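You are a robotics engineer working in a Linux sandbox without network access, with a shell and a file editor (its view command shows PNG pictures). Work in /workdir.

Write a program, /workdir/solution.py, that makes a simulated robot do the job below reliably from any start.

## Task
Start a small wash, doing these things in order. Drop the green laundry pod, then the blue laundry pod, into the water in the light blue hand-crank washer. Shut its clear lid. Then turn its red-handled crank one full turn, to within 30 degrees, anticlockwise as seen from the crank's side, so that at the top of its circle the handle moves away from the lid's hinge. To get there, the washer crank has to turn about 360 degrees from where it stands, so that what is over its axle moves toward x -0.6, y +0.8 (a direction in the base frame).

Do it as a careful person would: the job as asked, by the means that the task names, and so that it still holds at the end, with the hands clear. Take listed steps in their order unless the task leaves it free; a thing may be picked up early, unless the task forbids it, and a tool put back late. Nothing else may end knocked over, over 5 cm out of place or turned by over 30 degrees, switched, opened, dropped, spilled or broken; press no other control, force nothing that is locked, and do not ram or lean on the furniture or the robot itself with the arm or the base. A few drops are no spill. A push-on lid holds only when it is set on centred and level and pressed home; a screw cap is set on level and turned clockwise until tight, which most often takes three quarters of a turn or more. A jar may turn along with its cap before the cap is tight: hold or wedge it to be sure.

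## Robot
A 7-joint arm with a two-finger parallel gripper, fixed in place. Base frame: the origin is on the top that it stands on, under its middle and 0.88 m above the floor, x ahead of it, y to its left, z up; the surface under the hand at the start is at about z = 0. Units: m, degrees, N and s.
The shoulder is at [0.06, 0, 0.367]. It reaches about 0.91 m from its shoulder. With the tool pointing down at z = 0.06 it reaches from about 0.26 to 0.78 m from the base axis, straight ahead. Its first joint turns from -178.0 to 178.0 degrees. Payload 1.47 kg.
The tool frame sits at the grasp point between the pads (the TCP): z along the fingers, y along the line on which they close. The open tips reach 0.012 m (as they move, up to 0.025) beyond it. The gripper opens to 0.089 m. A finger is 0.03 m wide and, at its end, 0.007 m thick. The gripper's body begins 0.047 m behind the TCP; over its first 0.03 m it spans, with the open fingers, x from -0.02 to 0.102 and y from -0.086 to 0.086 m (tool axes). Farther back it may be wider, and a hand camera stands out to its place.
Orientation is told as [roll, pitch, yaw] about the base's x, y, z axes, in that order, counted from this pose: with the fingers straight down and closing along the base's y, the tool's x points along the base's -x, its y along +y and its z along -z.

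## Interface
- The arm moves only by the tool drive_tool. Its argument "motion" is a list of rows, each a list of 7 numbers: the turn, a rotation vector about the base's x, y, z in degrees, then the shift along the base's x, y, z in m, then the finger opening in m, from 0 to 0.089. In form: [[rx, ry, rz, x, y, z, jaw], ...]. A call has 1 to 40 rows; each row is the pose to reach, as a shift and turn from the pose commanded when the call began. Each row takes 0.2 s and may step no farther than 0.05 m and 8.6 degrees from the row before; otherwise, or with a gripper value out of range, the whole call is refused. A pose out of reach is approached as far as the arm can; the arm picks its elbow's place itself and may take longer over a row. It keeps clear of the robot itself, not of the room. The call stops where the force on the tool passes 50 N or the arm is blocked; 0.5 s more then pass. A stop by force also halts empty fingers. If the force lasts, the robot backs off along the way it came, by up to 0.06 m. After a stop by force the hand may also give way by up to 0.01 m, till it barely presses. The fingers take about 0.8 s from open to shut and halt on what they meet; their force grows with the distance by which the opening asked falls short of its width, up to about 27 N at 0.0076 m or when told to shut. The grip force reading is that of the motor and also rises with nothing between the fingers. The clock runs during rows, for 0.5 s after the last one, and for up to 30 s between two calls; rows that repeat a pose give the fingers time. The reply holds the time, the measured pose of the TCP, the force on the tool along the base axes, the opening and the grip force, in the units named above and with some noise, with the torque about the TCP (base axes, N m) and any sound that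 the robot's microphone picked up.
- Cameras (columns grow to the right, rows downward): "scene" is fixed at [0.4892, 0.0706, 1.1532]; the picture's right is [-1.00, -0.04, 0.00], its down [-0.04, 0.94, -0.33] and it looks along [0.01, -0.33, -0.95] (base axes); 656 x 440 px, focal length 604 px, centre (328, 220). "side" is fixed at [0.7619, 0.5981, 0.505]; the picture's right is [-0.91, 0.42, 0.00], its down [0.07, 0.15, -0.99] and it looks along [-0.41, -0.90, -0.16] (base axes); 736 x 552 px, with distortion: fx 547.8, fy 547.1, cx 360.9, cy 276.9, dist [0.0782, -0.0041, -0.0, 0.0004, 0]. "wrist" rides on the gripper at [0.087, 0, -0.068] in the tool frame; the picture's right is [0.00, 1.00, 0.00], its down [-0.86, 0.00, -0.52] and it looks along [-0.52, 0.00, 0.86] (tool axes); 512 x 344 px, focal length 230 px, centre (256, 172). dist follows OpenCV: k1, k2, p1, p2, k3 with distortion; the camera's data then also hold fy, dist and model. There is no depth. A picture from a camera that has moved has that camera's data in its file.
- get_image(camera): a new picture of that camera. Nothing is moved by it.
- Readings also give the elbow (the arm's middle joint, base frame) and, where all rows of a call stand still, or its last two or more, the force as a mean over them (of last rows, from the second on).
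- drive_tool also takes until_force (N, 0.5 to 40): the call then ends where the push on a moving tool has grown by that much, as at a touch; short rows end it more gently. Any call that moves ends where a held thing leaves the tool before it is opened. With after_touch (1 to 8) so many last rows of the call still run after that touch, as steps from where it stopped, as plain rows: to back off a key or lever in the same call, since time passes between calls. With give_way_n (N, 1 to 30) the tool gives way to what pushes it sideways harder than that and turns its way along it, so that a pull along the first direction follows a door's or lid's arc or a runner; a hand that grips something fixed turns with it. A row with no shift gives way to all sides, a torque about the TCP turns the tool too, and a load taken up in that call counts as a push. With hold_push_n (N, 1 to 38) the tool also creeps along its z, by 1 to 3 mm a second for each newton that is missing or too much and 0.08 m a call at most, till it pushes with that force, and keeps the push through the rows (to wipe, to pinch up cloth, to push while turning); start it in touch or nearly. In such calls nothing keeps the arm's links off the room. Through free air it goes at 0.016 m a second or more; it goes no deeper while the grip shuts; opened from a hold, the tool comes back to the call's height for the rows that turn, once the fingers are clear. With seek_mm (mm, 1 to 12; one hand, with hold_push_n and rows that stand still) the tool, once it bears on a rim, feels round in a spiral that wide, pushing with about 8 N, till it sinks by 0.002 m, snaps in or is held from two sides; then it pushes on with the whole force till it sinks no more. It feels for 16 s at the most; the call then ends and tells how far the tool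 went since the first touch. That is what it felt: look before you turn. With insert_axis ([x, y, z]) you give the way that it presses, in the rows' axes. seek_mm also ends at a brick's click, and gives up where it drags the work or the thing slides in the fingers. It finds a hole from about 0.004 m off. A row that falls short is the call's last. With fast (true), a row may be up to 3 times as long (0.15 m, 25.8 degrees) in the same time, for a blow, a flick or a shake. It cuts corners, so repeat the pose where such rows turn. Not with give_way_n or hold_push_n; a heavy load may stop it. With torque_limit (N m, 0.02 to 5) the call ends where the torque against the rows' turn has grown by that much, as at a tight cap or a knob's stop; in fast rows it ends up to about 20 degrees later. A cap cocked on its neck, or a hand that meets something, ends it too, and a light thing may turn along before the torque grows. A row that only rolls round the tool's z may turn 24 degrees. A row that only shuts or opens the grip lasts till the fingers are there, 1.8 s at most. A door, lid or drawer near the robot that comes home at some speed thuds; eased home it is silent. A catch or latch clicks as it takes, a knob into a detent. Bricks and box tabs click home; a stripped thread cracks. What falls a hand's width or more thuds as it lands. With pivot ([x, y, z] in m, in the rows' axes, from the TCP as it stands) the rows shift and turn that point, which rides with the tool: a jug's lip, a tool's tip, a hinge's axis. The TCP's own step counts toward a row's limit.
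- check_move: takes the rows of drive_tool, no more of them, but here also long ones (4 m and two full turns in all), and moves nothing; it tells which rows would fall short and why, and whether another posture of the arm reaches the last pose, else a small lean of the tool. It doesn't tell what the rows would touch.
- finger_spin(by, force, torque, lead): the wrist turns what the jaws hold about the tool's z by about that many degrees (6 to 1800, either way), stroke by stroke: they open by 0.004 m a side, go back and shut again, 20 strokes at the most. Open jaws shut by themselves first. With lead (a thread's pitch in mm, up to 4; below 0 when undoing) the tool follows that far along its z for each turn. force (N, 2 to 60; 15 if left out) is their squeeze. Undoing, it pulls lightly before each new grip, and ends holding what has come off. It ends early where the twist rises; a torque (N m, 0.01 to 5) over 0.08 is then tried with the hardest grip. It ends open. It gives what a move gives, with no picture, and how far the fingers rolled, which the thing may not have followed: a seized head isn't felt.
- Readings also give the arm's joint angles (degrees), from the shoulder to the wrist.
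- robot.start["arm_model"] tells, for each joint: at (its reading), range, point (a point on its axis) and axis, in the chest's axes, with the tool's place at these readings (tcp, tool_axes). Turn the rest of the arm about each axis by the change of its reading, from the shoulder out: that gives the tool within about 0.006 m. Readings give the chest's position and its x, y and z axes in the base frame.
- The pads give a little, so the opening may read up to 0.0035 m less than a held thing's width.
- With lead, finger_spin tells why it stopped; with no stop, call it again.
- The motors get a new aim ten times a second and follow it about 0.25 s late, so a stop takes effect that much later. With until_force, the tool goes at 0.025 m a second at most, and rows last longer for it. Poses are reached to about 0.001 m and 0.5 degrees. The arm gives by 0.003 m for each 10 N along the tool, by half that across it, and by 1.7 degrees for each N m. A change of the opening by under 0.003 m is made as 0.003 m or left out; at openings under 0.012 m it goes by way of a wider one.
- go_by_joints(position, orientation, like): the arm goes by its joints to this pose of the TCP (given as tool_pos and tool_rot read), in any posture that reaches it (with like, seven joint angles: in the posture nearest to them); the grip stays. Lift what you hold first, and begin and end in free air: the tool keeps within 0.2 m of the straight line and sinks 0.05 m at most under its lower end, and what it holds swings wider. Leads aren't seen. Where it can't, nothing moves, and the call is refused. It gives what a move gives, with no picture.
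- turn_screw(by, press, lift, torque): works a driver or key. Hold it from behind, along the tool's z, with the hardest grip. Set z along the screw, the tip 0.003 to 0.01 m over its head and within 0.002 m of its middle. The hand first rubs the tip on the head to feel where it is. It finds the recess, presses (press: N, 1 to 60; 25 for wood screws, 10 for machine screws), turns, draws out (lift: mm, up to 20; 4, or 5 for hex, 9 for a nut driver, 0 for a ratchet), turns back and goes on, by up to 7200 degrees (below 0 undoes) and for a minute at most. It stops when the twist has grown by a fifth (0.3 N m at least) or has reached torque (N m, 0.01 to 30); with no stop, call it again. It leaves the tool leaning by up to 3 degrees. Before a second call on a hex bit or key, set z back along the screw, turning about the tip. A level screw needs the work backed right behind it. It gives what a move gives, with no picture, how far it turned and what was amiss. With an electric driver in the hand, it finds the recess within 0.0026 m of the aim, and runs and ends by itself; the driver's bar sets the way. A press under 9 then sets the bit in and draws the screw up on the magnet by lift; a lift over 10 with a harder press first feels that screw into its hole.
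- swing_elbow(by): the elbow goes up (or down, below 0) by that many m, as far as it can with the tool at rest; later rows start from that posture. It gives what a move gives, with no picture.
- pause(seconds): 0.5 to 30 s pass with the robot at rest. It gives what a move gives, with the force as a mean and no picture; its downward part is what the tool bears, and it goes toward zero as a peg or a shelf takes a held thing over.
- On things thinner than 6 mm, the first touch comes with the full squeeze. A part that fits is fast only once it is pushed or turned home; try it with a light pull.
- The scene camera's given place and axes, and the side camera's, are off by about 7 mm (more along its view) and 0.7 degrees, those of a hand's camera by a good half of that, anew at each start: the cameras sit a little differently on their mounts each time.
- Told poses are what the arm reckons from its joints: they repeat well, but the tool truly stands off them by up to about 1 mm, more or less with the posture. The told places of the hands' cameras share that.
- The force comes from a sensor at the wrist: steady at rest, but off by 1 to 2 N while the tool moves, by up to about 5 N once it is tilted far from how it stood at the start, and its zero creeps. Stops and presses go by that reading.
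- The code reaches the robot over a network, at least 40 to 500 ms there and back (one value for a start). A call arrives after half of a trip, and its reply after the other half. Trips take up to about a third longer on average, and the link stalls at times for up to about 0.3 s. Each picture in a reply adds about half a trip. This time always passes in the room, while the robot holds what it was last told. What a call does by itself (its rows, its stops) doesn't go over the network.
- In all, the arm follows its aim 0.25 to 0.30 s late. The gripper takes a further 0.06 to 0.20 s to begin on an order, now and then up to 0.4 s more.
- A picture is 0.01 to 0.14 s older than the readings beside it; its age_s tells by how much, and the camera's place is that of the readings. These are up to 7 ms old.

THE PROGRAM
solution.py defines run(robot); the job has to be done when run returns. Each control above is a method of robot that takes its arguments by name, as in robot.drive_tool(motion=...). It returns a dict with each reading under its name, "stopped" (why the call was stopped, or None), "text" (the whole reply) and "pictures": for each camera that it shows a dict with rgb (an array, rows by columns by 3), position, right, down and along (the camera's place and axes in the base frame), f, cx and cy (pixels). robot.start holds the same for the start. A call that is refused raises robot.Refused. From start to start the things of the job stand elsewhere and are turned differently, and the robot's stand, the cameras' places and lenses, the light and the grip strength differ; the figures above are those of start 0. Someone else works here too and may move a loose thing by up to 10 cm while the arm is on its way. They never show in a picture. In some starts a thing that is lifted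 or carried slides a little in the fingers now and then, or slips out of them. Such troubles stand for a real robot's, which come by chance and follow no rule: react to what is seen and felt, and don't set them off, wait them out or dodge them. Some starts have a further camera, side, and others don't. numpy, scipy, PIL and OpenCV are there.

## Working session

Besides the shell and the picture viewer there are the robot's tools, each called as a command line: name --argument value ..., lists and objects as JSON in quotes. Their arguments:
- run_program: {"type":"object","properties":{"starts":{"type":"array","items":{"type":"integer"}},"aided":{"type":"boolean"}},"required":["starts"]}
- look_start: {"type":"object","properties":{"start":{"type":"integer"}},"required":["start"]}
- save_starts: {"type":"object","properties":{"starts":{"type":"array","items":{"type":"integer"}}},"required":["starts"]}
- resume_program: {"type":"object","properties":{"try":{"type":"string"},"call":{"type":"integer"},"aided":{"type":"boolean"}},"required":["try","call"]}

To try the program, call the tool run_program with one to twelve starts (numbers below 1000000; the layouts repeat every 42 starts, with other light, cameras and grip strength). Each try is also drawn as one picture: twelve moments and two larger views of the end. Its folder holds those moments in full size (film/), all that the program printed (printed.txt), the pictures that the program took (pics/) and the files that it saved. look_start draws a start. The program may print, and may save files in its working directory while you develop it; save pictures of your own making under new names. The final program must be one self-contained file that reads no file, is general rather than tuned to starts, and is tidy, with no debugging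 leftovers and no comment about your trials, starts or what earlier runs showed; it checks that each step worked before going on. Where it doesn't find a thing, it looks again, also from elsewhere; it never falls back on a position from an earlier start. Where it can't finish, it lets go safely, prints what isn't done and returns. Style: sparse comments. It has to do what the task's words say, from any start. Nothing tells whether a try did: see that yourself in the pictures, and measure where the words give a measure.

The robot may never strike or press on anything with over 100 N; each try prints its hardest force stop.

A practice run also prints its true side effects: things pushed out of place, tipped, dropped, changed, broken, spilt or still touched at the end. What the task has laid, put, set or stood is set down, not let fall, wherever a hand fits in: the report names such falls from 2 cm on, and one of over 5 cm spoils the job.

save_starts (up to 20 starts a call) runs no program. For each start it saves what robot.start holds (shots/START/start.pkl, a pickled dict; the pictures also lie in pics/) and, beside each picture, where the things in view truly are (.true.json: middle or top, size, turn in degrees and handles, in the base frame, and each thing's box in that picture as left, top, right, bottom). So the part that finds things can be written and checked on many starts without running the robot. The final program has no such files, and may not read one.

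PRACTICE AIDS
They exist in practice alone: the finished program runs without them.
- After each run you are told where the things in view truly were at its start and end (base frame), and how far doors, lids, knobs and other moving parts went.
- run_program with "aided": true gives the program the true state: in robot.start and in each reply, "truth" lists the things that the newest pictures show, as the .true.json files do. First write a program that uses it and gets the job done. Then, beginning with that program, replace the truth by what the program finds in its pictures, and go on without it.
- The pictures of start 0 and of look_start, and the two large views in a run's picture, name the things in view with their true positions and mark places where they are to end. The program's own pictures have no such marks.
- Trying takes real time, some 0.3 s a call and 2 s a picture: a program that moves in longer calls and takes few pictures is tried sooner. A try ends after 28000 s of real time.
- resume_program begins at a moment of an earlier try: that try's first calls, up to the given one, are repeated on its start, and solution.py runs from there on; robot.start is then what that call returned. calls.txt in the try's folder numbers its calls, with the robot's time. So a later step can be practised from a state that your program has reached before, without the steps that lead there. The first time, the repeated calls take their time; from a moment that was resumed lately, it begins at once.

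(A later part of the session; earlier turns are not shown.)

```bash
cd /workdir/dev; cat build.sh; wc -l parts/*; cat parts/7_job.py
```

```text
#!/bin/sh
cat /workdir/dev/parts/[0-9]*.py > /workdir/solution.py
for f in "$@"; do cat $f >> /workdir/solution.py; done
  130 parts/1_arm.py
  235 parts/2_world.py
  477 parts/3_plan.py
  185 parts/4_see.py
  180 parts/5_things.py
  114 parts/6_move.py
  389 parts/7_job.py
 1710 total


# ---------------------------------------------------------------- the job

POD_SQUEEZE, HANDLE_GRIP = 0.0055, 0.019
FULL_TURN = 2 * np.pi


class Slip(Trouble):
    """The pod has left the fingers."""


def apart(a, b):
    return np.linalg.norm(a.origin - b.origin)


class Job:
    def __init__(self, robot):
        self.robot, self.world = robot, World()
        self.arm = Arm(robot, self.world)
        self.planner = self.arm.planner
        self.mount = np.zeros(6)
        self.floating = []
        self.way_back = None

    # -- getting about

    def reach(self, move, plans=None):
        """Brings the arm to the start of a manoeuvre. Gives the plan as it runs from there."""
        arm = self.arm
        for _ in range(3):
            for plan in plans or self.planner.search_hard(move, arm.q):
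                if plan.clearance < LEAST_CLEARANCE:
                    continue
                stopped = arm.travel(plan.postures[0])
                self.check_pod()
                if stopped == 'no way':
                    continue
                if stopped:
                    arm.gain_room()
                    break
                actual = self.planner.from_here(move, plan.choice, arm.q)
                if actual.clearance >= max(LEAST_CLEARANCE - 0.1, min(0.6 * plan.clearance, GOOD_CLEARANCE)):
                    return actual
            plans = None
        raise Trouble('no safe way was found for the arm')

    def picture(self):
        view = self.arm.view('wrist')
        view.remount(self.mount)
        return view

    def look_at(self, target, distance, unlike=None):
        self.reach(Look(self.world, target, distance, self.arm.jaw, unlike))
        return self.picture()

    def look_around(self, near, distance):
        """Pictures of the counter, from the part nearest to a place outward."""
        room = self.world.room
        spots = room.to_base(stack(*np.meshgrid(np.arange(0.1, 1.6, 0.2), [0.22, 0.5]), 0).reshape(-1, 3))
        spots = spots[np.abs(np.linalg.norm(spots - SHOULDER * EX, axis=1) - 0.5) < 0.35]
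        for spot in sorted(spots, key=lambda spot: np.linalg.norm(spot - near))[:10]:
            plans = self.planner.search(Look(self.world, spot, distance, self.arm.jaw), self.arm.q)
            if plans[0].clearance > GOOD_CLEARANCE:
                self.reach(plans[0].move, plans)
                yield self.picture()

    # -- finding things

    def survey(self):
        arm, world = self.arm, self.world
        views = [View(self.robot.start['pictures'][name], name == 'wrist', arm.q, arm.opening)
                 for name in ('scene', 'wrist')]
        score, world.room = find_room(views)
        for _ in range(4):
            if score > 0.72:
                break
            arm.follow([arm.pos], [arm.rot @ turn(EZ, -np.sign(arm.q[6]) * 70 * DEG)], until_force=6)
            views += [arm.view('scene'), self.picture()]
            score, world.room = find_room(views)
        if score < 0.6:
            raise Trouble('the counter was not recognised')
        world.washer = find_washer(views, world.room)
        arm.gain_room()
        if world.washer is None:
            self.search_washer()
        views += self.measure_washer(MOUNT_DOUBT)
        new_score, room = find_room(views)
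        if new_score > 0.6 and np.linalg.norm(room.to_local(SHOULDER) - world.room.to_local(SHOULDER)) < 0.06:
            world.room = room
        for colour in POD_TINTS:
            seen = [pod for view in views for pod in self.pods_in(view, colour)]
            if seen:
                world.pods[colour] = max(seen, key=lambda pod: pod.likeness)

    def search_washer(self):
        world = self.world
        world.washer_doubt = 0.025
        views = [self.arm.view('scene')]
        around = self.look_around(0.5 * EX if world.washer is None else world.washer.origin, 0.65)
        while (washer := find_washer(views, world.room, world.crank)) is None:
            views = [next(around, None)]
            if views[0] is None:
                raise Trouble('the washer was not found')
        world.washer = washer

    def measure_washer(self, mount_doubt=0.15 * MOUNT_DOUBT):
        """Fits the washer to pictures from two sides. Gives the pictures."""
        world, views, unlike = self.world, [], None
        for attempt in range(7):
            self.reach(LookAtWasher(world, self.arm.jaw, unlike))
            views.append(self.picture())
            unlike = self.arm.rot
            for guess in (world.washer, find_washer(views[-1:], world.room, world.crank)):
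                fit = guess and WasherFit(views[-1:], guess, world.crank, self.mount, mount_doubt, 0.02)
                if fit and fit.sound:
                    break
            else:
                views.pop()
                if attempt % 2:
                    self.search_washer()
                continue
            if apart(fit.washer, world.washer) > 0.025:
                views = views[-1:]
            world.washer = fit.washer
            if len(views) > 1:
                fit = WasherFit(views, fit.washer, world.crank, self.mount, mount_doubt, 0.012)
                if fit.sound:
                    world.washer, world.crank, world.washer_doubt, self.mount = fit.washer, fit.crank, 0.002, fit.mount
                    for view in views:
                        view.remount(self.mount)
                    return views
                views = views[-1:]
        raise Trouble('the washer could not be measured')

    def washer_in_place(self, view):
        world = self.world
        fit = WasherFit([view], world.washer, world.crank, self.mount, 0.15 * MOUNT_DOUBT, 0.012)
        return fit.share[0] > 0.5 and fit.matched[0] > 12 and apart(fit.washer, world.washer) < 0.008

    def pods_in(self, view, colour):
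        """The pods of a colour that a picture shows outside the tub."""
        washer, found = self.world.washer, []
        for pod in find_pods(view, colour, self.world.room):
            sight = washer.to_local(np.linspace(pod.origin + FILM_HEIGHT * EZ, view.eye, 200))
            if distance_to_solids(sight, posts=[(0.0, 0.0, 0.095, RIM_TOP)]).min() > 0:
                found.append(pod)
        return found

    def in_tub(self, view, colour):
        """Where a picture shows a pod on the water, in the washer's frame; else None."""
        grid = stack(*np.meshgrid(*[np.arange(-0.09, 0.091, 0.002)] * 2), WATER_LEVEL)
        tint = view.sample(pod_tint(view, colour) * view.open, self.world.washer.to_base(grid))
        score = cv2.blur(tint, (11, 11)) * (np.hypot(grid[..., 0], grid[..., 1]) < 0.085)
        return grid.reshape(-1, 3)[score.argmax()] if score.max() > 0.28 else None

    def find_pod(self, colour):
        """Looks where the pod was last seen, then about the counter."""
        world = self.world
        last = world.pods.pop(colour, None)

        def pictures():
            if last is not None:
                world.pods[colour] = last
                yield self.look_at(last.origin, 0.24)
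                yield self.look_at(last.origin, 0.34, self.arm.rot)
            yield self.arm.view('scene')
            yield from self.look_around((last or world.washer).origin, 0.38)

        for view in pictures():
            for pod in self.pods_in(view, colour)[:2]:
                world.pods[colour] = pod
                if pod.whole and pod.likeness > 0.65 and np.linalg.norm(view.eye - pod.origin) < 0.36:
                    return pod
                for near in self.pods_in(self.look_at(pod.origin, 0.22, self.arm.rot), colour)[:1]:
                    if near.likeness > 0.55:
                        world.pods[colour] = near
                        return near
        raise Trouble(f'the {colour} pod was not found')

    # -- the pods

    def check_pod(self):
        if self.world.carrying and self.arm.opening < self.arm.jaw + 0.0012:
            self.world.carrying = False
            raise Slip('the pod slipped from the fingers')

    def plan_pick(self, colour):
        pod = self.find_pod(colour)
        plans = self.planner.search_hard(Pick(colour, pod, False), self.arm.q)
        if plans[0].clearance < 0.25:
            plans = roomiest(plans, self.planner.search_hard(Pick(colour, pod, True), self.arm.q))
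        return plans

    def pick(self, colour):
        """Tells whether the pod is lifted."""
        arm, world = self.arm, self.world
        arm.grip(POD_GAP)
        plans = self.plan_pick(colour)
        plan = self.reach(plans[0].move, plans)
        entry = plan.pos[0], plan.rot[0]
        for stage in (0, 2):
            arm.follow(plan.pos[stage:stage + 1], plan.rot[stage:stage + 1], until_force=6)
            aimed, view = plan.move.pod, self.picture()
            if world.sight_gap(view.eye[None], aimed.origin[None] + 0.015 * EZ)[0] < 0.012:
                continue
            pod = min(self.pods_in(view, colour), key=lambda pod: apart(pod, aimed), default=None)
            if pod is not None:
                pod = world.pods[colour] = Placement(*pod.origin[:2], aimed.yaw + wrap(pod.yaw - aimed.yaw, np.pi / 2))
                plan = self.planner.from_here(Pick(colour, pod, plan.move.by_corners), plan.choice, arm.q)
            if pod is None or apart(pod, aimed) > 0.012 or plan.clearance < LEAST_CLEARANCE - 0.1:
                arm.follow(*zip(entry))
                return False
        if arm.follow(plan.pos[2:], plan.rot[2:], until_force=6) == 'out of reach':
            world.stand_margin += 0.0015
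        if np.linalg.norm(arm.pos - plan.pos[-1]) < 0.004:
            arm.grip(plan.move.width - POD_SQUEEZE)
            world.carrying = 0.0012 < arm.opening - arm.jaw < 0.0125
        if world.carrying:
            self.way_back = plan
            del world.pods[colour]
        else:
            arm.grip(POD_GAP)
        arm.follow(plan.pos[2::-1], plan.rot[2::-1], speed=0.06)
        self.check_pod()
        return world.carrying

    def drop(self, colour):
        arm, world = self.arm, self.world
        for _ in range(3):
            plan = self.reach(Drop(world.washer, self.floating))
            in_place = self.washer_in_place(self.picture())
            stopped = in_place and arm.follow(plan.pos, plan.rot, until_force=6)
            if in_place and not stopped:
                arm.grip(POD_RELEASE)
                world.carrying = False
                arm.wait(1)
            arm.follow(plan.pos[:1], plan.rot[:1])
            if not world.carrying:
                return
            self.check_pod()
            self.measure_washer()
        raise Trouble('the way into the tub is blocked')

    def afloat(self, colour):
        """Tells whether the pod is seen on the water, from here or from other sides."""
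        water = self.world.washer.to_base(WATER_LEVEL * EZ)
        place = self.in_tub(self.picture(), colour)
        for distance in (0.33, 0.28, 0.38):
            if place is None:
                place = self.in_tub(self.look_at(water, distance, self.arm.rot), colour)
        if place is not None:
            self.floating.append(place)
        return place is not None

    def load(self, colour):
        """Brings one pod into the water."""
        arm, world = self.arm, self.world
        for _ in range(8):
            try:
                if not self.pick(colour):
                    continue
                self.drop(colour)
            except Slip:
                print(f'The {colour} pod slipped from the fingers.')
                arm.wait(1)
            fallen = Placement(*arm.pos[:2], 0.0)
            if apart(fallen, world.washer) < 0.25 and self.afloat(colour):
                return
            world.pods[colour] = fallen
        raise Trouble(f'the {colour} pod could not be brought to the tub')

    # -- the lid

    def swing_lid(self, move):
        arm, world = self.arm, self.world
        plan = self.reach(move)
        if not arm.follow(plan.pos, plan.rot, until_force=12):
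            world.lid = (0.0, move.angles[-1])
        arm.wait(2.5)
        arm.back_out(plan)

    def shut_lid(self):
        arm, world = self.arm, self.world
        arm.grip(0.0)
        self.measure_washer()
        arm.clicks = 0
        self.swing_lid(TipLid(world.washer, LID_OPEN, 55 * DEG))
        if not arm.clicks:
            self.swing_lid(PushLid(world.washer, 58 * DEG, 25 * DEG))
        if arm.clicks:
            world.lid = (0.0, 0.0)
        plan = self.reach(PushLid(world.washer, (6 if arm.clicks else 28) * DEG, 0.0))
        arm.follow(plan.pos, plan.rot, until_force=12)
        for force in (5, 15, 30, 40):
            felt = arm.follow([plan.pos[-1] - (0.008 + 0.0003 * force) * EZ], plan.rot[-1:], speed=0.01, until_force=force)
            sunk = plan.pos[-1, 2] - arm.pos[2]
            if arm.clicks:
                break
        arm.follow(plan.pos[::-1], plan.rot[::-1])
        if not (felt or arm.clicks) or sunk < -0.01:
            raise Trouble('the lid did not come down')
        world.lid = (0.0, 0.0)

    # -- the crank

    def plan_crank(self):
        """The longest part of what is left of the turn that the arm can do in one posture."""
        world, q = self.world, self.arm.q
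        start, left = world.crank, FULL_TURN - world.crank
        spans = [left] + [span * np.sign(left) for span in np.array([180, 90, 60]) * DEG if span < abs(left) - 20 * DEG]
        for span in spans:
            plans = self.planner.search(TurnCrank(world.washer, start, start + span, 30 * DEG), q)
            if plans[0].clearance > GOOD_CLEARANCE:
                return plans
        end = start + (left if abs(left) < 40 * DEG else 30 * DEG)
        plans = self.planner.search_hard(TurnCrank(world.washer, start, end, 15 * DEG), q)
        if plans[0].clearance < GOOD_CLEARANCE and end > start:
            pushes = self.planner.search_hard(PushCrank(world.washer, start, end), q)
            plans = roomiest(plans, pushes)
        return plans

    def stroke_crank(self, plan):
        """Grips, turns, loosens and rolls back, as long as the handle is where it should be."""
        arm, world = self.arm, self.world
        for first in range(3, len(plan.pos) - 3, 3):
            arm.follow(plan.pos[first:first + 1], plan.rot[first:first + 1])
            arm.grip(HANDLE_GRIP)
            held = HANDLE_GRIP + 0.002 < arm.opening < 0.028
            stopped = not held or arm.follow(plan.pos[first + 1:first + 3], plan.rot[first + 1:first + 3], until_force=20)
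            arm.grip(HANDLE_LOOSE)
            if stopped:
                return False
            world.crank = plan.move.angles[first + 2]
        return True

    def run_crank(self, plans):
        """Tells whether that part of the turn went as planned."""
        arm, world, move = self.arm, self.world, plans[0].move
        gripping = isinstance(move, TurnCrank)
        arm.grip(HANDLE_GAP if gripping else 0.0)
        plan = self.reach(move, plans)
        went = not arm.follow(plan.pos[:4], plan.rot[:4], until_force=8)
        if went and gripping:
            went = self.stroke_crank(plan)
            arm.grip(HANDLE_GAP)
        elif went:
            went = not arm.follow(plan.pos[4:-3], plan.rot[4:-3], until_force=12)
            world.crank = move.end if went else (move.start + move.end) / 2
        if went:
            arm.follow(plan.pos[-3:], plan.rot[-3:])
        else:
            arm.follow([arm.pos - 0.07 * arm.rot[:, 2]], [arm.rot], until_force=8)
        return went

    def turn_crank(self):
        world, mishaps = self.world, 0
        for _ in range(20):
            self.measure_washer()
            if abs(world.crank - FULL_TURN) < 12 * DEG:
                return
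            mishaps += not self.run_crank(self.plan_crank())
            if mishaps > 4:
                break
        raise Trouble(f'the crank stands at about {world.crank / DEG:.0f} degrees')

    def let_go(self):
        """Sets a held pod down where it lay and takes the hand clear."""
        arm, plan = self.arm, self.way_back
        if self.world.carrying and not arm.travel(plan.postures[0]):
            arm.follow(plan.pos, plan.rot, until_force=6)
            arm.grip(POD_GAP)
            arm.follow(plan.pos[2::-1], plan.rot[2::-1])
        self.world.carrying = False
        arm.gain_room()


def run(robot):
    job = Job(robot)
    steps = [('drop in the green pod', lambda: job.load('green')), ('drop in the blue pod', lambda: job.load('blue')),
             ('shut the lid', job.shut_lid), ('turn the crank', job.turn_crank)]
    try:
        job.survey()
        while steps:
            steps[0][1]()
            print('Done:', steps.pop(0)[0])
    except (Trouble, robot.Refused) as trouble:
        print(f'Stopped: {trouble}. Not done:', ', '.join(name for name, _ in steps))
        job.let_go()
```

```bash
cd /workdir/dev; cat parts/3_plan.py
```

```text
# ---------------------------------------------------------------- planning

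CAMERA_AT = np.array([0.087, 0.0, -0.068])
CAMERA_AXES = np.array([[0, 1, 0], [-0.856, 0, -0.517], [-0.517, 0, 0.856]]).T
WIDE, POD_GAP, POD_RELEASE, HANDLE_GAP, HANDLE_LOOSE = 0.089, 0.062, 0.055, 0.05, 0.036
SWEEP = np.array([1, 1, 0.8, 0.8, 0.4, 0.4, 0.2])
GOOD_CLEARANCE, LEAST_CLEARANCE = 0.7, 0.15


class Manoeuvre:
    """A family of tool paths. `paths(x)` gives positions, axes and a cost for rows of free choices."""
    key = 0
    whole = ()
    plain = ()
    touching = ()
    jaw = WIDE
    stride = 18 * DEG

    def state(self):
        return {}

    def judge(self, world, postures):
        """Clearance of posture paths (N, K, 7)."""
        n, k = postures.shape[:2]

        def spread(values):
            return np.tile(np.broadcast_to(values, k), n)

        state = self.state()
        if 'lid' in state:
            state['lid'] = [spread(angle)[:, None] for angle in state['lid']]
        if 'crank' in state:
            state['crank'] = spread(state['crank'])[:, None]
        shares = world.clearance(postures.reshape(-1, 7), spread(self.jaw), touching=self.touching, **state)
        return shares.reshape(n, k).min(1)


class Look(Manoeuvre):
    """Points the wrist camera at a place from about a given side."""

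    def __init__(self, world, target, distance, jaw, unlike=None):
        self.world, self.target, self.distance, self.jaw, self.unlike = world, target, distance, jaw, unlike
        self.shown = target[None]
        self.low = np.array([-np.pi, -45 * DEG, -45 * DEG, 0.8 * distance, 0.0])
        self.high = np.array([np.pi, 45 * DEG, 45 * DEG, 1.4 * distance, 18 * DEG])

    def paths(self, x):
        yaw, lean_x, lean_y, distance, raised = x.T
        sight = lean(lean_x, lean_y) @ turn(EZ, yaw) @ np.diag([1.0, -1.0, -1.0])
        rot = sight @ turn(EX, -raised) @ CAMERA_AXES.T
        eye = self.target - sight[:, :, 2] * distance[:, None]
        cost = 0.6 * (lean_x ** 2 + lean_y ** 2) + 0.6 * np.abs(distance / self.distance - 1)
        cost += 0.5 * np.abs(raised - 12 * DEG) + 30 * np.maximum(0.03 - self.world.sight_gap(eye, self.shown), 0)
        if self.unlike is not None:
            cost += 0.6 * np.maximum(rot[:, :, 1] @ self.unlike[:, 1] + 0.3, 0)
        return (eye - rot @ CAMERA_AT)[:, None], rot[:, None], cost

    def judge(self, world, postures):
        return super().judge(world, postures) / 1.3


class LookAtWasher(Look):
    """Looks at the rim so that neither the fingers nor the tub hide the handle."""

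    def __init__(self, world, jaw, unlike):
        super().__init__(world, world.washer.to_base([0.06, 0.0, 0.18]), 0.3, jaw, unlike)
        self.shown = world.washer.to_base(handle_point(np.array([0.17, HANDLE_TO]), world.crank))

    def paths(self, x):
        pos, rot, cost = super().paths(x)
        seen = (self.shown - pos - rot @ CAMERA_AT) @ (rot[:, 0] @ CAMERA_AXES)
        return pos, rot, cost + 2.5 * np.clip(seen[..., 1] / seen[..., 2] - 0.05, 0, 0.3).max(1)


class Pick(Manoeuvre):
    """Comes in along the fingers and ends round a pod, pads at two of its sides or corners."""
    back = np.array([0.085, 0.055, 0.025, 0.012, 0.0, 0.0])
    key = 4
    whole = (0,)
    plain = (5,)

    def __init__(self, colour, pod, by_corners):
        self.pod, self.by_corners, self.touching = pod, by_corners, (colour, 'counter')
        self.width, skew = (POD_DIAGONAL, 7) if by_corners else (POD_WIDTH, 18)
        self.jaw = np.array([POD_GAP] * 5 + [self.width])
        self.low = np.array([0, -skew * DEG, -10 * DEG, -65 * DEG, -0.4, -0.008])
        self.high = np.array([4, skew * DEG, 10 * DEG, 65 * DEG, 0.6, 0.008])

    def paths(self, x):
        side, skew, roll, pitch, rise, off_centre = x.T
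        yaw = self.pod.yaw + (np.floor(side) * 90 + self.by_corners * 45) * DEG + skew
        rot = turn(EZ, yaw) @ turn(EX, roll) @ turn(EY, pitch) @ TOOL_DOWN
        dip = -rot[:, 2]
        lowest = [finger_reach(jaw) * dip[:, 2] + 0.015 * np.abs(dip[:, 0]) + (jaw / 2 + 0.007) * np.abs(dip[:, 1])
                  for jaw in (POD_GAP, self.width)]
        bite = stack(0.011 * np.clip(dip[:, 0] / 0.6, -1, 1) + off_centre, 0, finger_reach(self.width) - 0.006)
        pos = self.pod.origin - apply(rot, bite)
        pos[:, 2] = np.maximum(*lowest) + 0.003
        away = unit(np.maximum(rise, 0)[:, None] * EZ - rot[:, :, 2])
        cost = 0.45 * pitch ** 2 + 6 * roll ** 2 + 2.5 * skew ** 2 + 0.2 * np.maximum(rise, 0) + 30 * np.abs(off_centre)
        return pos[:, None] + away[:, None] * self.back[:, None], np.repeat(rot[:, None], len(self.back), 1), cost


class Drop(Manoeuvre):
    """Lowers a held pod into the tub's mouth, beside what floats there."""
    back = np.array([0.1, 0.065, 0.03, 0.0])
    key = 3
    jaw = POD_RELEASE + 0.005
    low = np.array([-np.pi, -50 * DEG, -50 * DEG, -0.035, -0.045, 0.165])
    high = np.array([np.pi, 50 * DEG, 50 * DEG, 0.035, 0.02, 0.23])

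    def __init__(self, washer, floating):
        self.washer, self.floating = washer, floating

    def paths(self, x):
        yaw, lean_x, lean_y = x.T[:3]
        rot = lean(lean_x, lean_y) @ turn(EZ, yaw) @ TOOL_DOWN
        pos = self.washer.to_base(x[:, 3:]) - 0.017 * rot[:, :, 2]
        away = unit(EZ - rot[:, :, 2])
        cost = 0.3 * (lean_x ** 2 + lean_y ** 2) + 4 * (x[:, 5] - self.low[5]) + 50 * (x[:, 3] ** 2 + x[:, 4] ** 2)
        cost += 3 * np.maximum(np.abs(rot[:, 2, 1]) - 0.4, 0)
        for place in self.floating:
            cost += 15 * np.maximum(0.045 - np.linalg.norm(x[:, 3:5] - place[:2], axis=1), 0)
        return pos[:, None] + away[:, None] * self.back[:, None], np.repeat(rot[:, None], len(self.back), 1), cost

    def judge(self, world, postures):
        return super().judge(world, postures) / 1.4


class PushLid(Manoeuvre):
    """Follows the lid's outer face with the shut finger tips from one angle down to another."""
    jaw = 0.0
    touching = ('lid',)
    low = np.array([-np.pi, -100 * DEG, -100 * DEG, -np.pi, 0.03, 0.0])
    high = np.array([np.pi, 100 * DEG, 100 * DEG, np.pi, 0.09, 1.0])

    def __init__(self, washer, start, end):
        self.washer = washer
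        arc = np.linspace(start, end, 2 + int((start - end) / (9 * DEG)))
        self.angles = np.r_[start, start, arc]
        self.above = np.r_[0.05, 0.025, 0 * arc]
        self.key = 2
        self.pressing = end == 0
        if self.pressing:
            self.touching = ('lid', 'washer')

    def state(self):
        return {'lid': (0.0, self.angles)}

    def paths(self, x):
        yaw, lean_x, lean_y, bearing, off_centre, follow = x.T
        side, out = off_centre * np.sin(bearing), 0.12 + off_centre * np.cos(bearing)
        face = turn(EX, -self.angles)
        along = turn(EX, follow[:, None] * (self.angles[-1] - self.angles))
        rot = along @ (lean(lean_x, lean_y) @ turn(EZ, yaw) @ TOOL_DOWN)[:, None]
        facing = np.einsum('ki,nkij->nkj', face[:, :, 2], rot)
        proud = LID_FACE + self.above + 0.015 * np.abs(facing[..., 0]) + 0.007 * np.abs(facing[..., 1])
        tip = HINGE + apply(face, stack(side[:, None], -out[:, None], proud))
        pos = tip - finger_reach(0.0) * rot[..., 2]
        cost = (4 if self.pressing else 1.5) * np.maximum(0.19 - out, 0) + 20 * np.maximum(0.1 - out, 0) + 0.05 * follow
        cost += 3 * np.maximum(facing[..., 2].max(1), 0) + (0.5 if self.pressing else 0.15) * (1 + facing[:, -1, 2])
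        return self.washer.to_base(pos), self.washer.rot @ rot, cost


class TipLid(Manoeuvre):
    """Draws the open lid forward with the side of the shut fingers laid over its edge."""
    jaw = 0.0
    key = 2
    touching = ('lid',)
    low = np.array([-np.pi, -100 * DEG, -100 * DEG, -95 * DEG, 0.0])
    high = np.array([np.pi, 100 * DEG, 100 * DEG, 95 * DEG, 1.0])

    def __init__(self, washer, start, end):
        self.washer = washer
        self.angles = np.r_[start, start, np.linspace(start, end, 3)]

    def state(self):
        return {'lid': (0.0, self.angles)}

    def paths(self, x):
        yaw, lean_x, lean_y, bearing, follow = x.T[..., None]
        face = turn(EX, -self.angles)
        rot = turn(EX, follow * (self.angles[0] - self.angles)) @ lean(lean_x, lean_y) @ turn(EZ, yaw) @ TOOL_DOWN
        outward = apply(face, stack(np.sin(bearing), -np.cos(bearing), 0))
        push = unit(np.cross(rot[..., 2], np.cross(face[..., 2], outward)))
        shutting = -(push * face[..., 2]).sum(2)
        push, shutting = push * np.sign(shutting)[..., None], np.abs(shutting)
        facing = np.abs(np.einsum('nki,nkij->nkj', push, rot))
        aside = 0.015 * facing[..., 0] + 0.008 * facing[..., 1] + [0.03, 0.014, 0, 0, 0]
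        back = finger_reach(0.0) - 0.015 + np.array([0.045, 0, 0, 0, 0])
        edge = HINGE + apply(face, [0, -0.12, LID_FACE]) + LID_RADIUS * outward
        pos = edge - aside[..., None] * push - back[:, None] * rot[..., 2]
        cost = 0.1 * bearing[:, 0] ** 2 + 0.05 * follow[:, 0] + 8 * np.maximum(0.75 - shutting, 0).max(1)
        cost += 8 * np.maximum((push * outward).sum(2), 0).max(1)
        return self.washer.to_base(pos), self.washer.rot @ rot, cost


class TurnCrank(Manoeuvre):
    """Turns the crank in strokes. The handle does not spin, so the hand rolls with it and rolls back between grips."""
    back = np.array([0.075, 0.045, 0.02])
    key = 3
    whole = (0,)
    touching = ('handle',)
    low = np.array([0, -50 * DEG, 0.172, -0.002, -40 * DEG, -40 * DEG, -110 * DEG, -40 * DEG, -40 * DEG])
    high = np.array([2, 90 * DEG, 0.21, 0.016, 40 * DEG, 40 * DEG, 110 * DEG, 40 * DEG, 40 * DEG])
    plain = (4, 5, 7, 8)
    stride = 45 * DEG

    def __init__(self, washer, start, end, stroke=30 * DEG):
        self.washer, self.start, self.end = washer, start, end
        marks = np.linspace(start, end, 1 + int(np.ceil(abs(end - start) / stroke - 0.2)))
        angles = np.linspace(marks[:-1], marks[1:], 3).T
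        self.angles = np.pad(angles.ravel(), 3, 'edge')
        self.middles = np.pad(np.repeat(angles[:, 1], 3), 3, 'edge')
        self.from_middle = self.middles - (start + end) / 2
        self.backs = np.r_[self.back, np.zeros(angles.size), self.back[::-1]]
        self.jaw = np.where(self.backs > 0, HANDLE_GAP, HANDLE_LOOSE)

    def state(self):
        return {'crank': self.angles}

    def wave(self, middle, odd, even):
        return middle + odd * np.sin(self.from_middle) + even * (1 - np.cos(self.from_middle))

    def rolls(self, roll, odd, even):
        """The hand's roll round the axle in the middle of each stroke, and its cost."""
        return self.wave(roll, odd, even), 0.08 * roll ** 2 + 0.15 * np.hypot(odd, even)

    def paths(self, x):
        flip, tilt, grip_x, depth, tilt_odd, tilt_even, *rolling = x.T[..., None]
        roll, cost = self.rolls(*rolling)
        rot = (turn(EX, roll + self.angles - self.middles) @ turn(EY, self.wave(tilt, tilt_odd, tilt_even))
               @ turn(EZ, np.pi * np.floor(flip)) @ TOOL_DOWN)
        pos = handle_point(grip_x, self.angles) - rot[..., 2] * (depth + self.backs)[..., None]
        cost += 0.05 * tilt ** 2 + 0.3 * np.hypot(tilt_odd, tilt_even) + 6 * np.abs(grip_x - 0.19) + 12 * np.abs(depth - 0.007)
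        return self.washer.to_base(pos), self.washer.rot @ rot, cost[:, 0]


class GuideCrank(TurnCrank):
    """Leads the handle between loose fingers that face the way it goes, so that nothing drags at the washer."""
    whole = (0, 6)
    low = np.r_[TurnCrank.low[:6], 0, -30 * DEG, -30 * DEG]
    high = np.r_[TurnCrank.high[:3], 0.012, TurnCrank.high[4:6], 2, 30 * DEG, 30 * DEG]
    plain = (4, 5)

    def rolls(self, side, first_slant, last_slant):
        half_turns = np.floor((self.start + self.end) / 2 / np.pi) + np.floor(side)
        share = 0.5 + 0.5 * self.from_middle / (self.from_middle[-1] or 1)
        slant = first_slant + (last_slant - first_slant) * share
        return self.middles - np.pi * half_turns + slant, 0.2 * (first_slant ** 2 + last_slant ** 2)


class PushCrank(Manoeuvre):
    """Pushes the handle on with the shut finger tips, where the hand cannot reach round it."""
    back = np.array([0.06, 0.035, 0.012])
    key = 3
    jaw = 0.0
    touching = ('handle',)
    low = np.array([-np.pi, -80 * DEG, -80 * DEG, 0.17, -25 * DEG, -25 * DEG] + [-30 * DEG] * 3)
    high = np.array([np.pi, 80 * DEG, 80 * DEG, 0.207, 25 * DEG, 25 * DEG] + [30 * DEG] * 3)
    plain = (6, 7, 8)

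    def __init__(self, washer, start, end):
        self.washer, self.start, self.end = washer, start, end
        arc = np.linspace(0, 1, 2 + int((end - start) / (11 * DEG)))
        self.shares = np.pad(arc, 3, 'edge')
        self.angles = start + (end - start) * self.shares
        self.backs = np.r_[self.back, 0 * arc, self.back[::-1]]

    def state(self):
        return {'crank': self.angles}

    def paths(self, x):
        yaw, lean_x, lean_y, touch_x, slant_a, slant_b, *changes = x.T[..., None]
        yaw, lean_x, lean_y = (first + change * self.shares for first, change in zip((yaw, lean_x, lean_y), changes))
        rot = lean(lean_x, lean_y) @ turn(EZ, yaw) @ TOOL_DOWN
        slant = slant_a + (slant_b - slant_a) * self.shares
        push = stack(0, -np.cos(self.angles + slant), -np.sin(self.angles + slant))
        facing = np.einsum('nki,nkij->nkj', push, rot)
        corner = np.clip(facing * [4, 4, 0], -1, 1) * [0.014, 0.007, 0] + finger_reach(0.0) * EZ
        pos = handle_point(touch_x, self.angles) - HANDLE_RADIUS * push - apply(rot, corner)
        pos -= self.backs[:, None] * unit(0.5 * push + rot[..., 2])
        cost = 0.5 * (slant ** 2).max(1) + 6 * np.abs(touch_x[:, 0] - 0.19)
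        cost += 5 * np.maximum(0.1 - facing[..., 2], 0).max(1)
        return self.washer.to_base(pos), self.washer.rot @ rot, cost


class Plan:
    """One path of a manoeuvre, with the postures that the arm will take."""

    def __init__(self, move, choice, postures, clearance, score=0.0):
        self.move, self.choice, self.postures, self.clearance, self.score = move, choice, postures, clearance, score
        self.pos, self.rot, _ = (part[0] for part in move.paths(choice[None]))


def roomiest(*searches):
    return max(searches, key=lambda plans: plans[0].clearance)


def joint_line(a, b):
    return np.linspace(a, b, 2 + int(np.linalg.norm((b - a) * SWEEP) / (2 * DEG)))


class Tree:
    """Postures that can be reached from a root without touching anything."""

    def __init__(self, root):
        self.nodes, self.parents, self.fresh = root[None], [None], 0

    def nearest(self, targets):
        apart = np.linalg.norm((targets[:, None] - self.nodes) * SWEEP, axis=2)
        return apart.argmin(1), apart.min(1)

    def grow(self, targets, free):
        parents, apart = self.nearest(targets)
        steps = (targets - self.nodes[parents]) * np.minimum(1, 20 * DEG / (apart + 1e-9))[:, None]
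        lines = self.nodes[parents, None] + steps[:, None] * np.linspace(0.125, 1, 8)[:, None]
        reached = free(lines.reshape(-1, 7)).reshape(-1, 8).cumprod(1).sum(1)
        grown = reached > 1
        self.fresh = len(self.nodes) - 1
        self.nodes = np.r_[self.nodes, lines[grown, reached[grown] - 1]]
        self.parents += parents[grown].tolist()

    def pairs(self, other):
        """The two newest nodes that are nearest to another tree, each with its partner there."""
        partners, apart = other.nearest(self.nodes[self.fresh:])
        return [(self.fresh + i, partners[i]) for i in np.argsort(apart)[:2]]

    def branch(self, node):
        way = []
        while node is not None:
            way.append(self.nodes[node])
            node = self.parents[node]
        return way


class Planner:
    def __init__(self, world):
        self.world = world
        self.rng = np.random.default_rng(0)
        self.barred = []
        samples = self.rng.uniform(Q_LOW, Q_HIGH, (60000, 7))
        samples[:, 2] *= self.rng.uniform(0.2, 1, len(samples))
        pos, rot = tool_pose(samples)
        useful = (pos[:, 2] > -0.05) & (pos[:, 2] < 0.7) & (rot[:, 2, 2] < 0.4)
        self.seeds = samples[useful]
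        self.seed_marks = self.marks(pos[useful], rot[useful])

    @staticmethod
    def marks(pos, rot):
        return np.c_[pos * 4, rot[:, :, 2], 0.6 * rot[:, :, 0]].astype(np.float32)

    def seeds_for(self, pos, rot):
        apart = (self.seed_marks ** 2).sum(1) - 2 * self.marks(pos, rot) @ self.seed_marks.T
        nearest = np.argpartition(apart, 4, axis=1)[:, :4]
        return self.seeds[nearest[np.arange(len(pos)), self.rng.integers(0, 4, len(pos))]]

    def rate(self, move, choices, q, now):
        """Follows each choice from its seed posture; gives postures, clearances and scores."""
        pos, rot, cost = move.paths(choices)
        if q is None:
            q = self.seeds_for(pos[:, move.key], rot[:, move.key])
        postures, miss = track(q, pos, rot, move.key)
        clearance = -10 - 100 * miss
        near = miss < 0.03
        if near.any():
            clearance[near] = move.judge(self.world, postures[near])
        clearance = np.where(miss > 0.0008, np.minimum(clearance, 0) - 100 * miss, clearance)
        strain = np.maximum(np.maximum(EASY_LOW - postures, postures - EASY_HIGH), 0).max(1).sum(1)
        stride = np.abs(np.diff(postures, axis=1)).max((1, 2), initial=0)
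        cost = cost + 0.9 * strain + 1.0 * np.maximum(stride - move.stride, 0)
        cost += 0.03 * np.abs(postures[:, 0] - now) @ [1, 1, 1, 1, 0.7, 0.7, 0.4]
        score = np.minimum(clearance, 1.3) + 1.5 * np.minimum(clearance - 0.8, 0) + 4 * np.minimum(clearance - 0.25, 0) - cost
        return postures, clearance, score

    def search(self, move, now, effort=1):
        """Evolves choices and postures; gives the best few plans that differ in posture."""
        span, count, kept = move.high - move.low, 500 * effort, 40
        choices = self.rng.uniform(move.low, move.high, (count, len(span)))
        choices[:count * 2 // 3, list(move.plain)] = 0
        postures, clearance, score = self.rate(move, choices, None, now)
        for generation in range(8 + 6 * effort):
            best = self.varied(postures[:, move.key], score, kept)
            choices, postures, clearance, score = choices[best], postures[best], clearance[best], score[best]
            if generation >= 5 and clearance[0] > 1.2:
                break
            parents = (self.rng.uniform(0, 1, 160 * effort) ** 2 * len(best)).astype(int)
            size = 10 ** self.rng.uniform(-1.9, -0.7, (len(parents), 1))
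            change = self.rng.normal(size=(len(parents), len(span))) * span * size
            change *= self.rng.uniform(size=change.shape) < 0.6
            change[:, list(move.whole)] = 0
            young = np.clip(choices[parents] + change, move.low, move.high)
            q = postures[parents, move.key] + self.rng.normal(size=(len(parents), 7)) * 2.5 * size
            rated = self.rate(move, young, np.clip(q, Q_LOW, Q_HIGH), now)
            choices, postures, clearance, score = (
                np.concatenate(pair) for pair in zip((choices, postures, clearance, score), (young, *rated)))
        best = self.varied(postures[:, move.key], score, 5, per_group=1)
        return [Plan(move, choices[i], postures[i], clearance[i], score[i]) for i in best]

    def search_hard(self, move, now):
        plans = self.search(move, now)
        for effort in (2, 3):
            if plans[0].clearance < GOOD_CLEARANCE:
                plans = sorted(plans + self.search(move, now, effort), key=lambda plan: -plan.score)
        return plans

    def from_here(self, move, choice, now):
        """The same choice for a manoeuvre, followed from the posture that the arm is in."""
        pos, rot, _ = move.paths(choice[None])
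        postures, miss = track(now[None], pos, rot)
        return Plan(move, choice, postures[0], move.judge(self.world, postures)[0] if miss[0] < 0.002 else -10)

    @staticmethod
    def varied(q, score, count, per_group=5):
        chosen = []
        for i in np.argsort(-score):
            if (np.abs(q[chosen] - q[i]).max(1, initial=0) < 35 * DEG).sum() < per_group:
                chosen.append(i)
                if len(chosen) == count:
                    break
        return chosen

    def way_out(self, q, jaw):
        """A short straight move of the tool that gains room from everything near."""
        pos, rot = tool_pose(q)
        shift = self.rng.normal(size=(400, 1, 3)) * self.rng.uniform(0.01, 0.05, (400, 1, 1))
        spin = self.rng.normal(size=(400, 1, 3)) * self.rng.uniform(0, 8 * DEG, (400, 1, 1))
        share = np.linspace(0, 1, 7)[:, None]
        pos, rot = pos + shift * share, Rotation.from_rotvec((spin * share).reshape(-1, 3)).as_matrix() @ rot
        rot = rot.reshape(400, 7, 3, 3)
        postures, miss = track(np.tile(q, (400, 1)), pos, rot)
        gaps = np.minimum(self.world.gaps(postures.reshape(-1, 7), jaw), 1.4).reshape(400, 7, -1)
        loss = np.maximum(gaps[:, :1] - gaps, 0).max(1).sum(1)
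        score = gaps[:, 1:].mean(1).sum(1) - 3 * loss - 300 * miss - np.abs(postures[:, -1] - q).max(1)
        best = np.argmax(score)
        return pos[best], rot[best]

    def transit(self, start, goal, jaw):
        """Waypoints in joint space from one posture to another, or None."""
        ends = self.world.gaps(np.array([start, goal]), jaw, wanted=TRAVEL_GAP)
        trees = [Tree(start), Tree(goal)]
        for wanted, rounds in ((1.6, 24), (1.15, 60), (0.8, 120), (0.5, 200)):
            def free(q):
                from_ends = np.linalg.norm((q[:, None] - [start, goal]) * SWEEP, axis=2)[..., None]
                needed = np.minimum(wanted, (ends - 0.08 + 2.5 * np.maximum(from_ends - 0.08, 0)).min(1))
                allowed = (self.world.gaps(q, jaw, wanted=TRAVEL_GAP) >= needed).all(1)
                for posture in self.barred:
                    allowed &= np.linalg.norm((q - posture) * SWEEP, axis=1) > np.minimum(0.15, from_ends.min(1)[:, 0] - 0.05)
                return allowed

            if free(joint_line(start, goal)).all():
                return [start, goal]
            for attempt in range(rounds):
                one, other = trees[::-1] if attempt % 2 else trees
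                sources = np.r_[one.nodes[self.rng.integers(0, len(one.nodes), 12)], one.nodes[-4:],
                                other.nodes[self.rng.integers(0, len(other.nodes), 8)]]
                spread = 10 ** self.rng.uniform(-1.1, -0.1, (len(sources), 1)) / np.sqrt(SWEEP)
                one.grow(np.clip(sources + self.rng.normal(size=sources.shape) * spread, Q_LOW, Q_HIGH), free)
                for near, far in one.pairs(other):
                    if free(joint_line(one.nodes[near], other.nodes[far])).all():
                        way = one.branch(near)[::-1] + other.branch(far)
                        return self.shorten(way[::-1] if attempt % 2 else way, free)
        return None

    def shorten(self, way, free):
        for _ in range(3):
            if len(way) == 2:
                break
            dense = np.concatenate([np.linspace(a, b, 5)[:-1] for a, b in zip(way, way[1:])] + [way[-1:]])
            way, at = [dense[0]], 0
            while at < len(dense) - 1:
                reach = range(len(dense) - 1, at + 1, -max(1, (len(dense) - at) // 14))
                at = next((k for k in reach if free(joint_line(dense[at], dense[k])).all()), at + 1)
                way.append(dense[at])
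        return way
```

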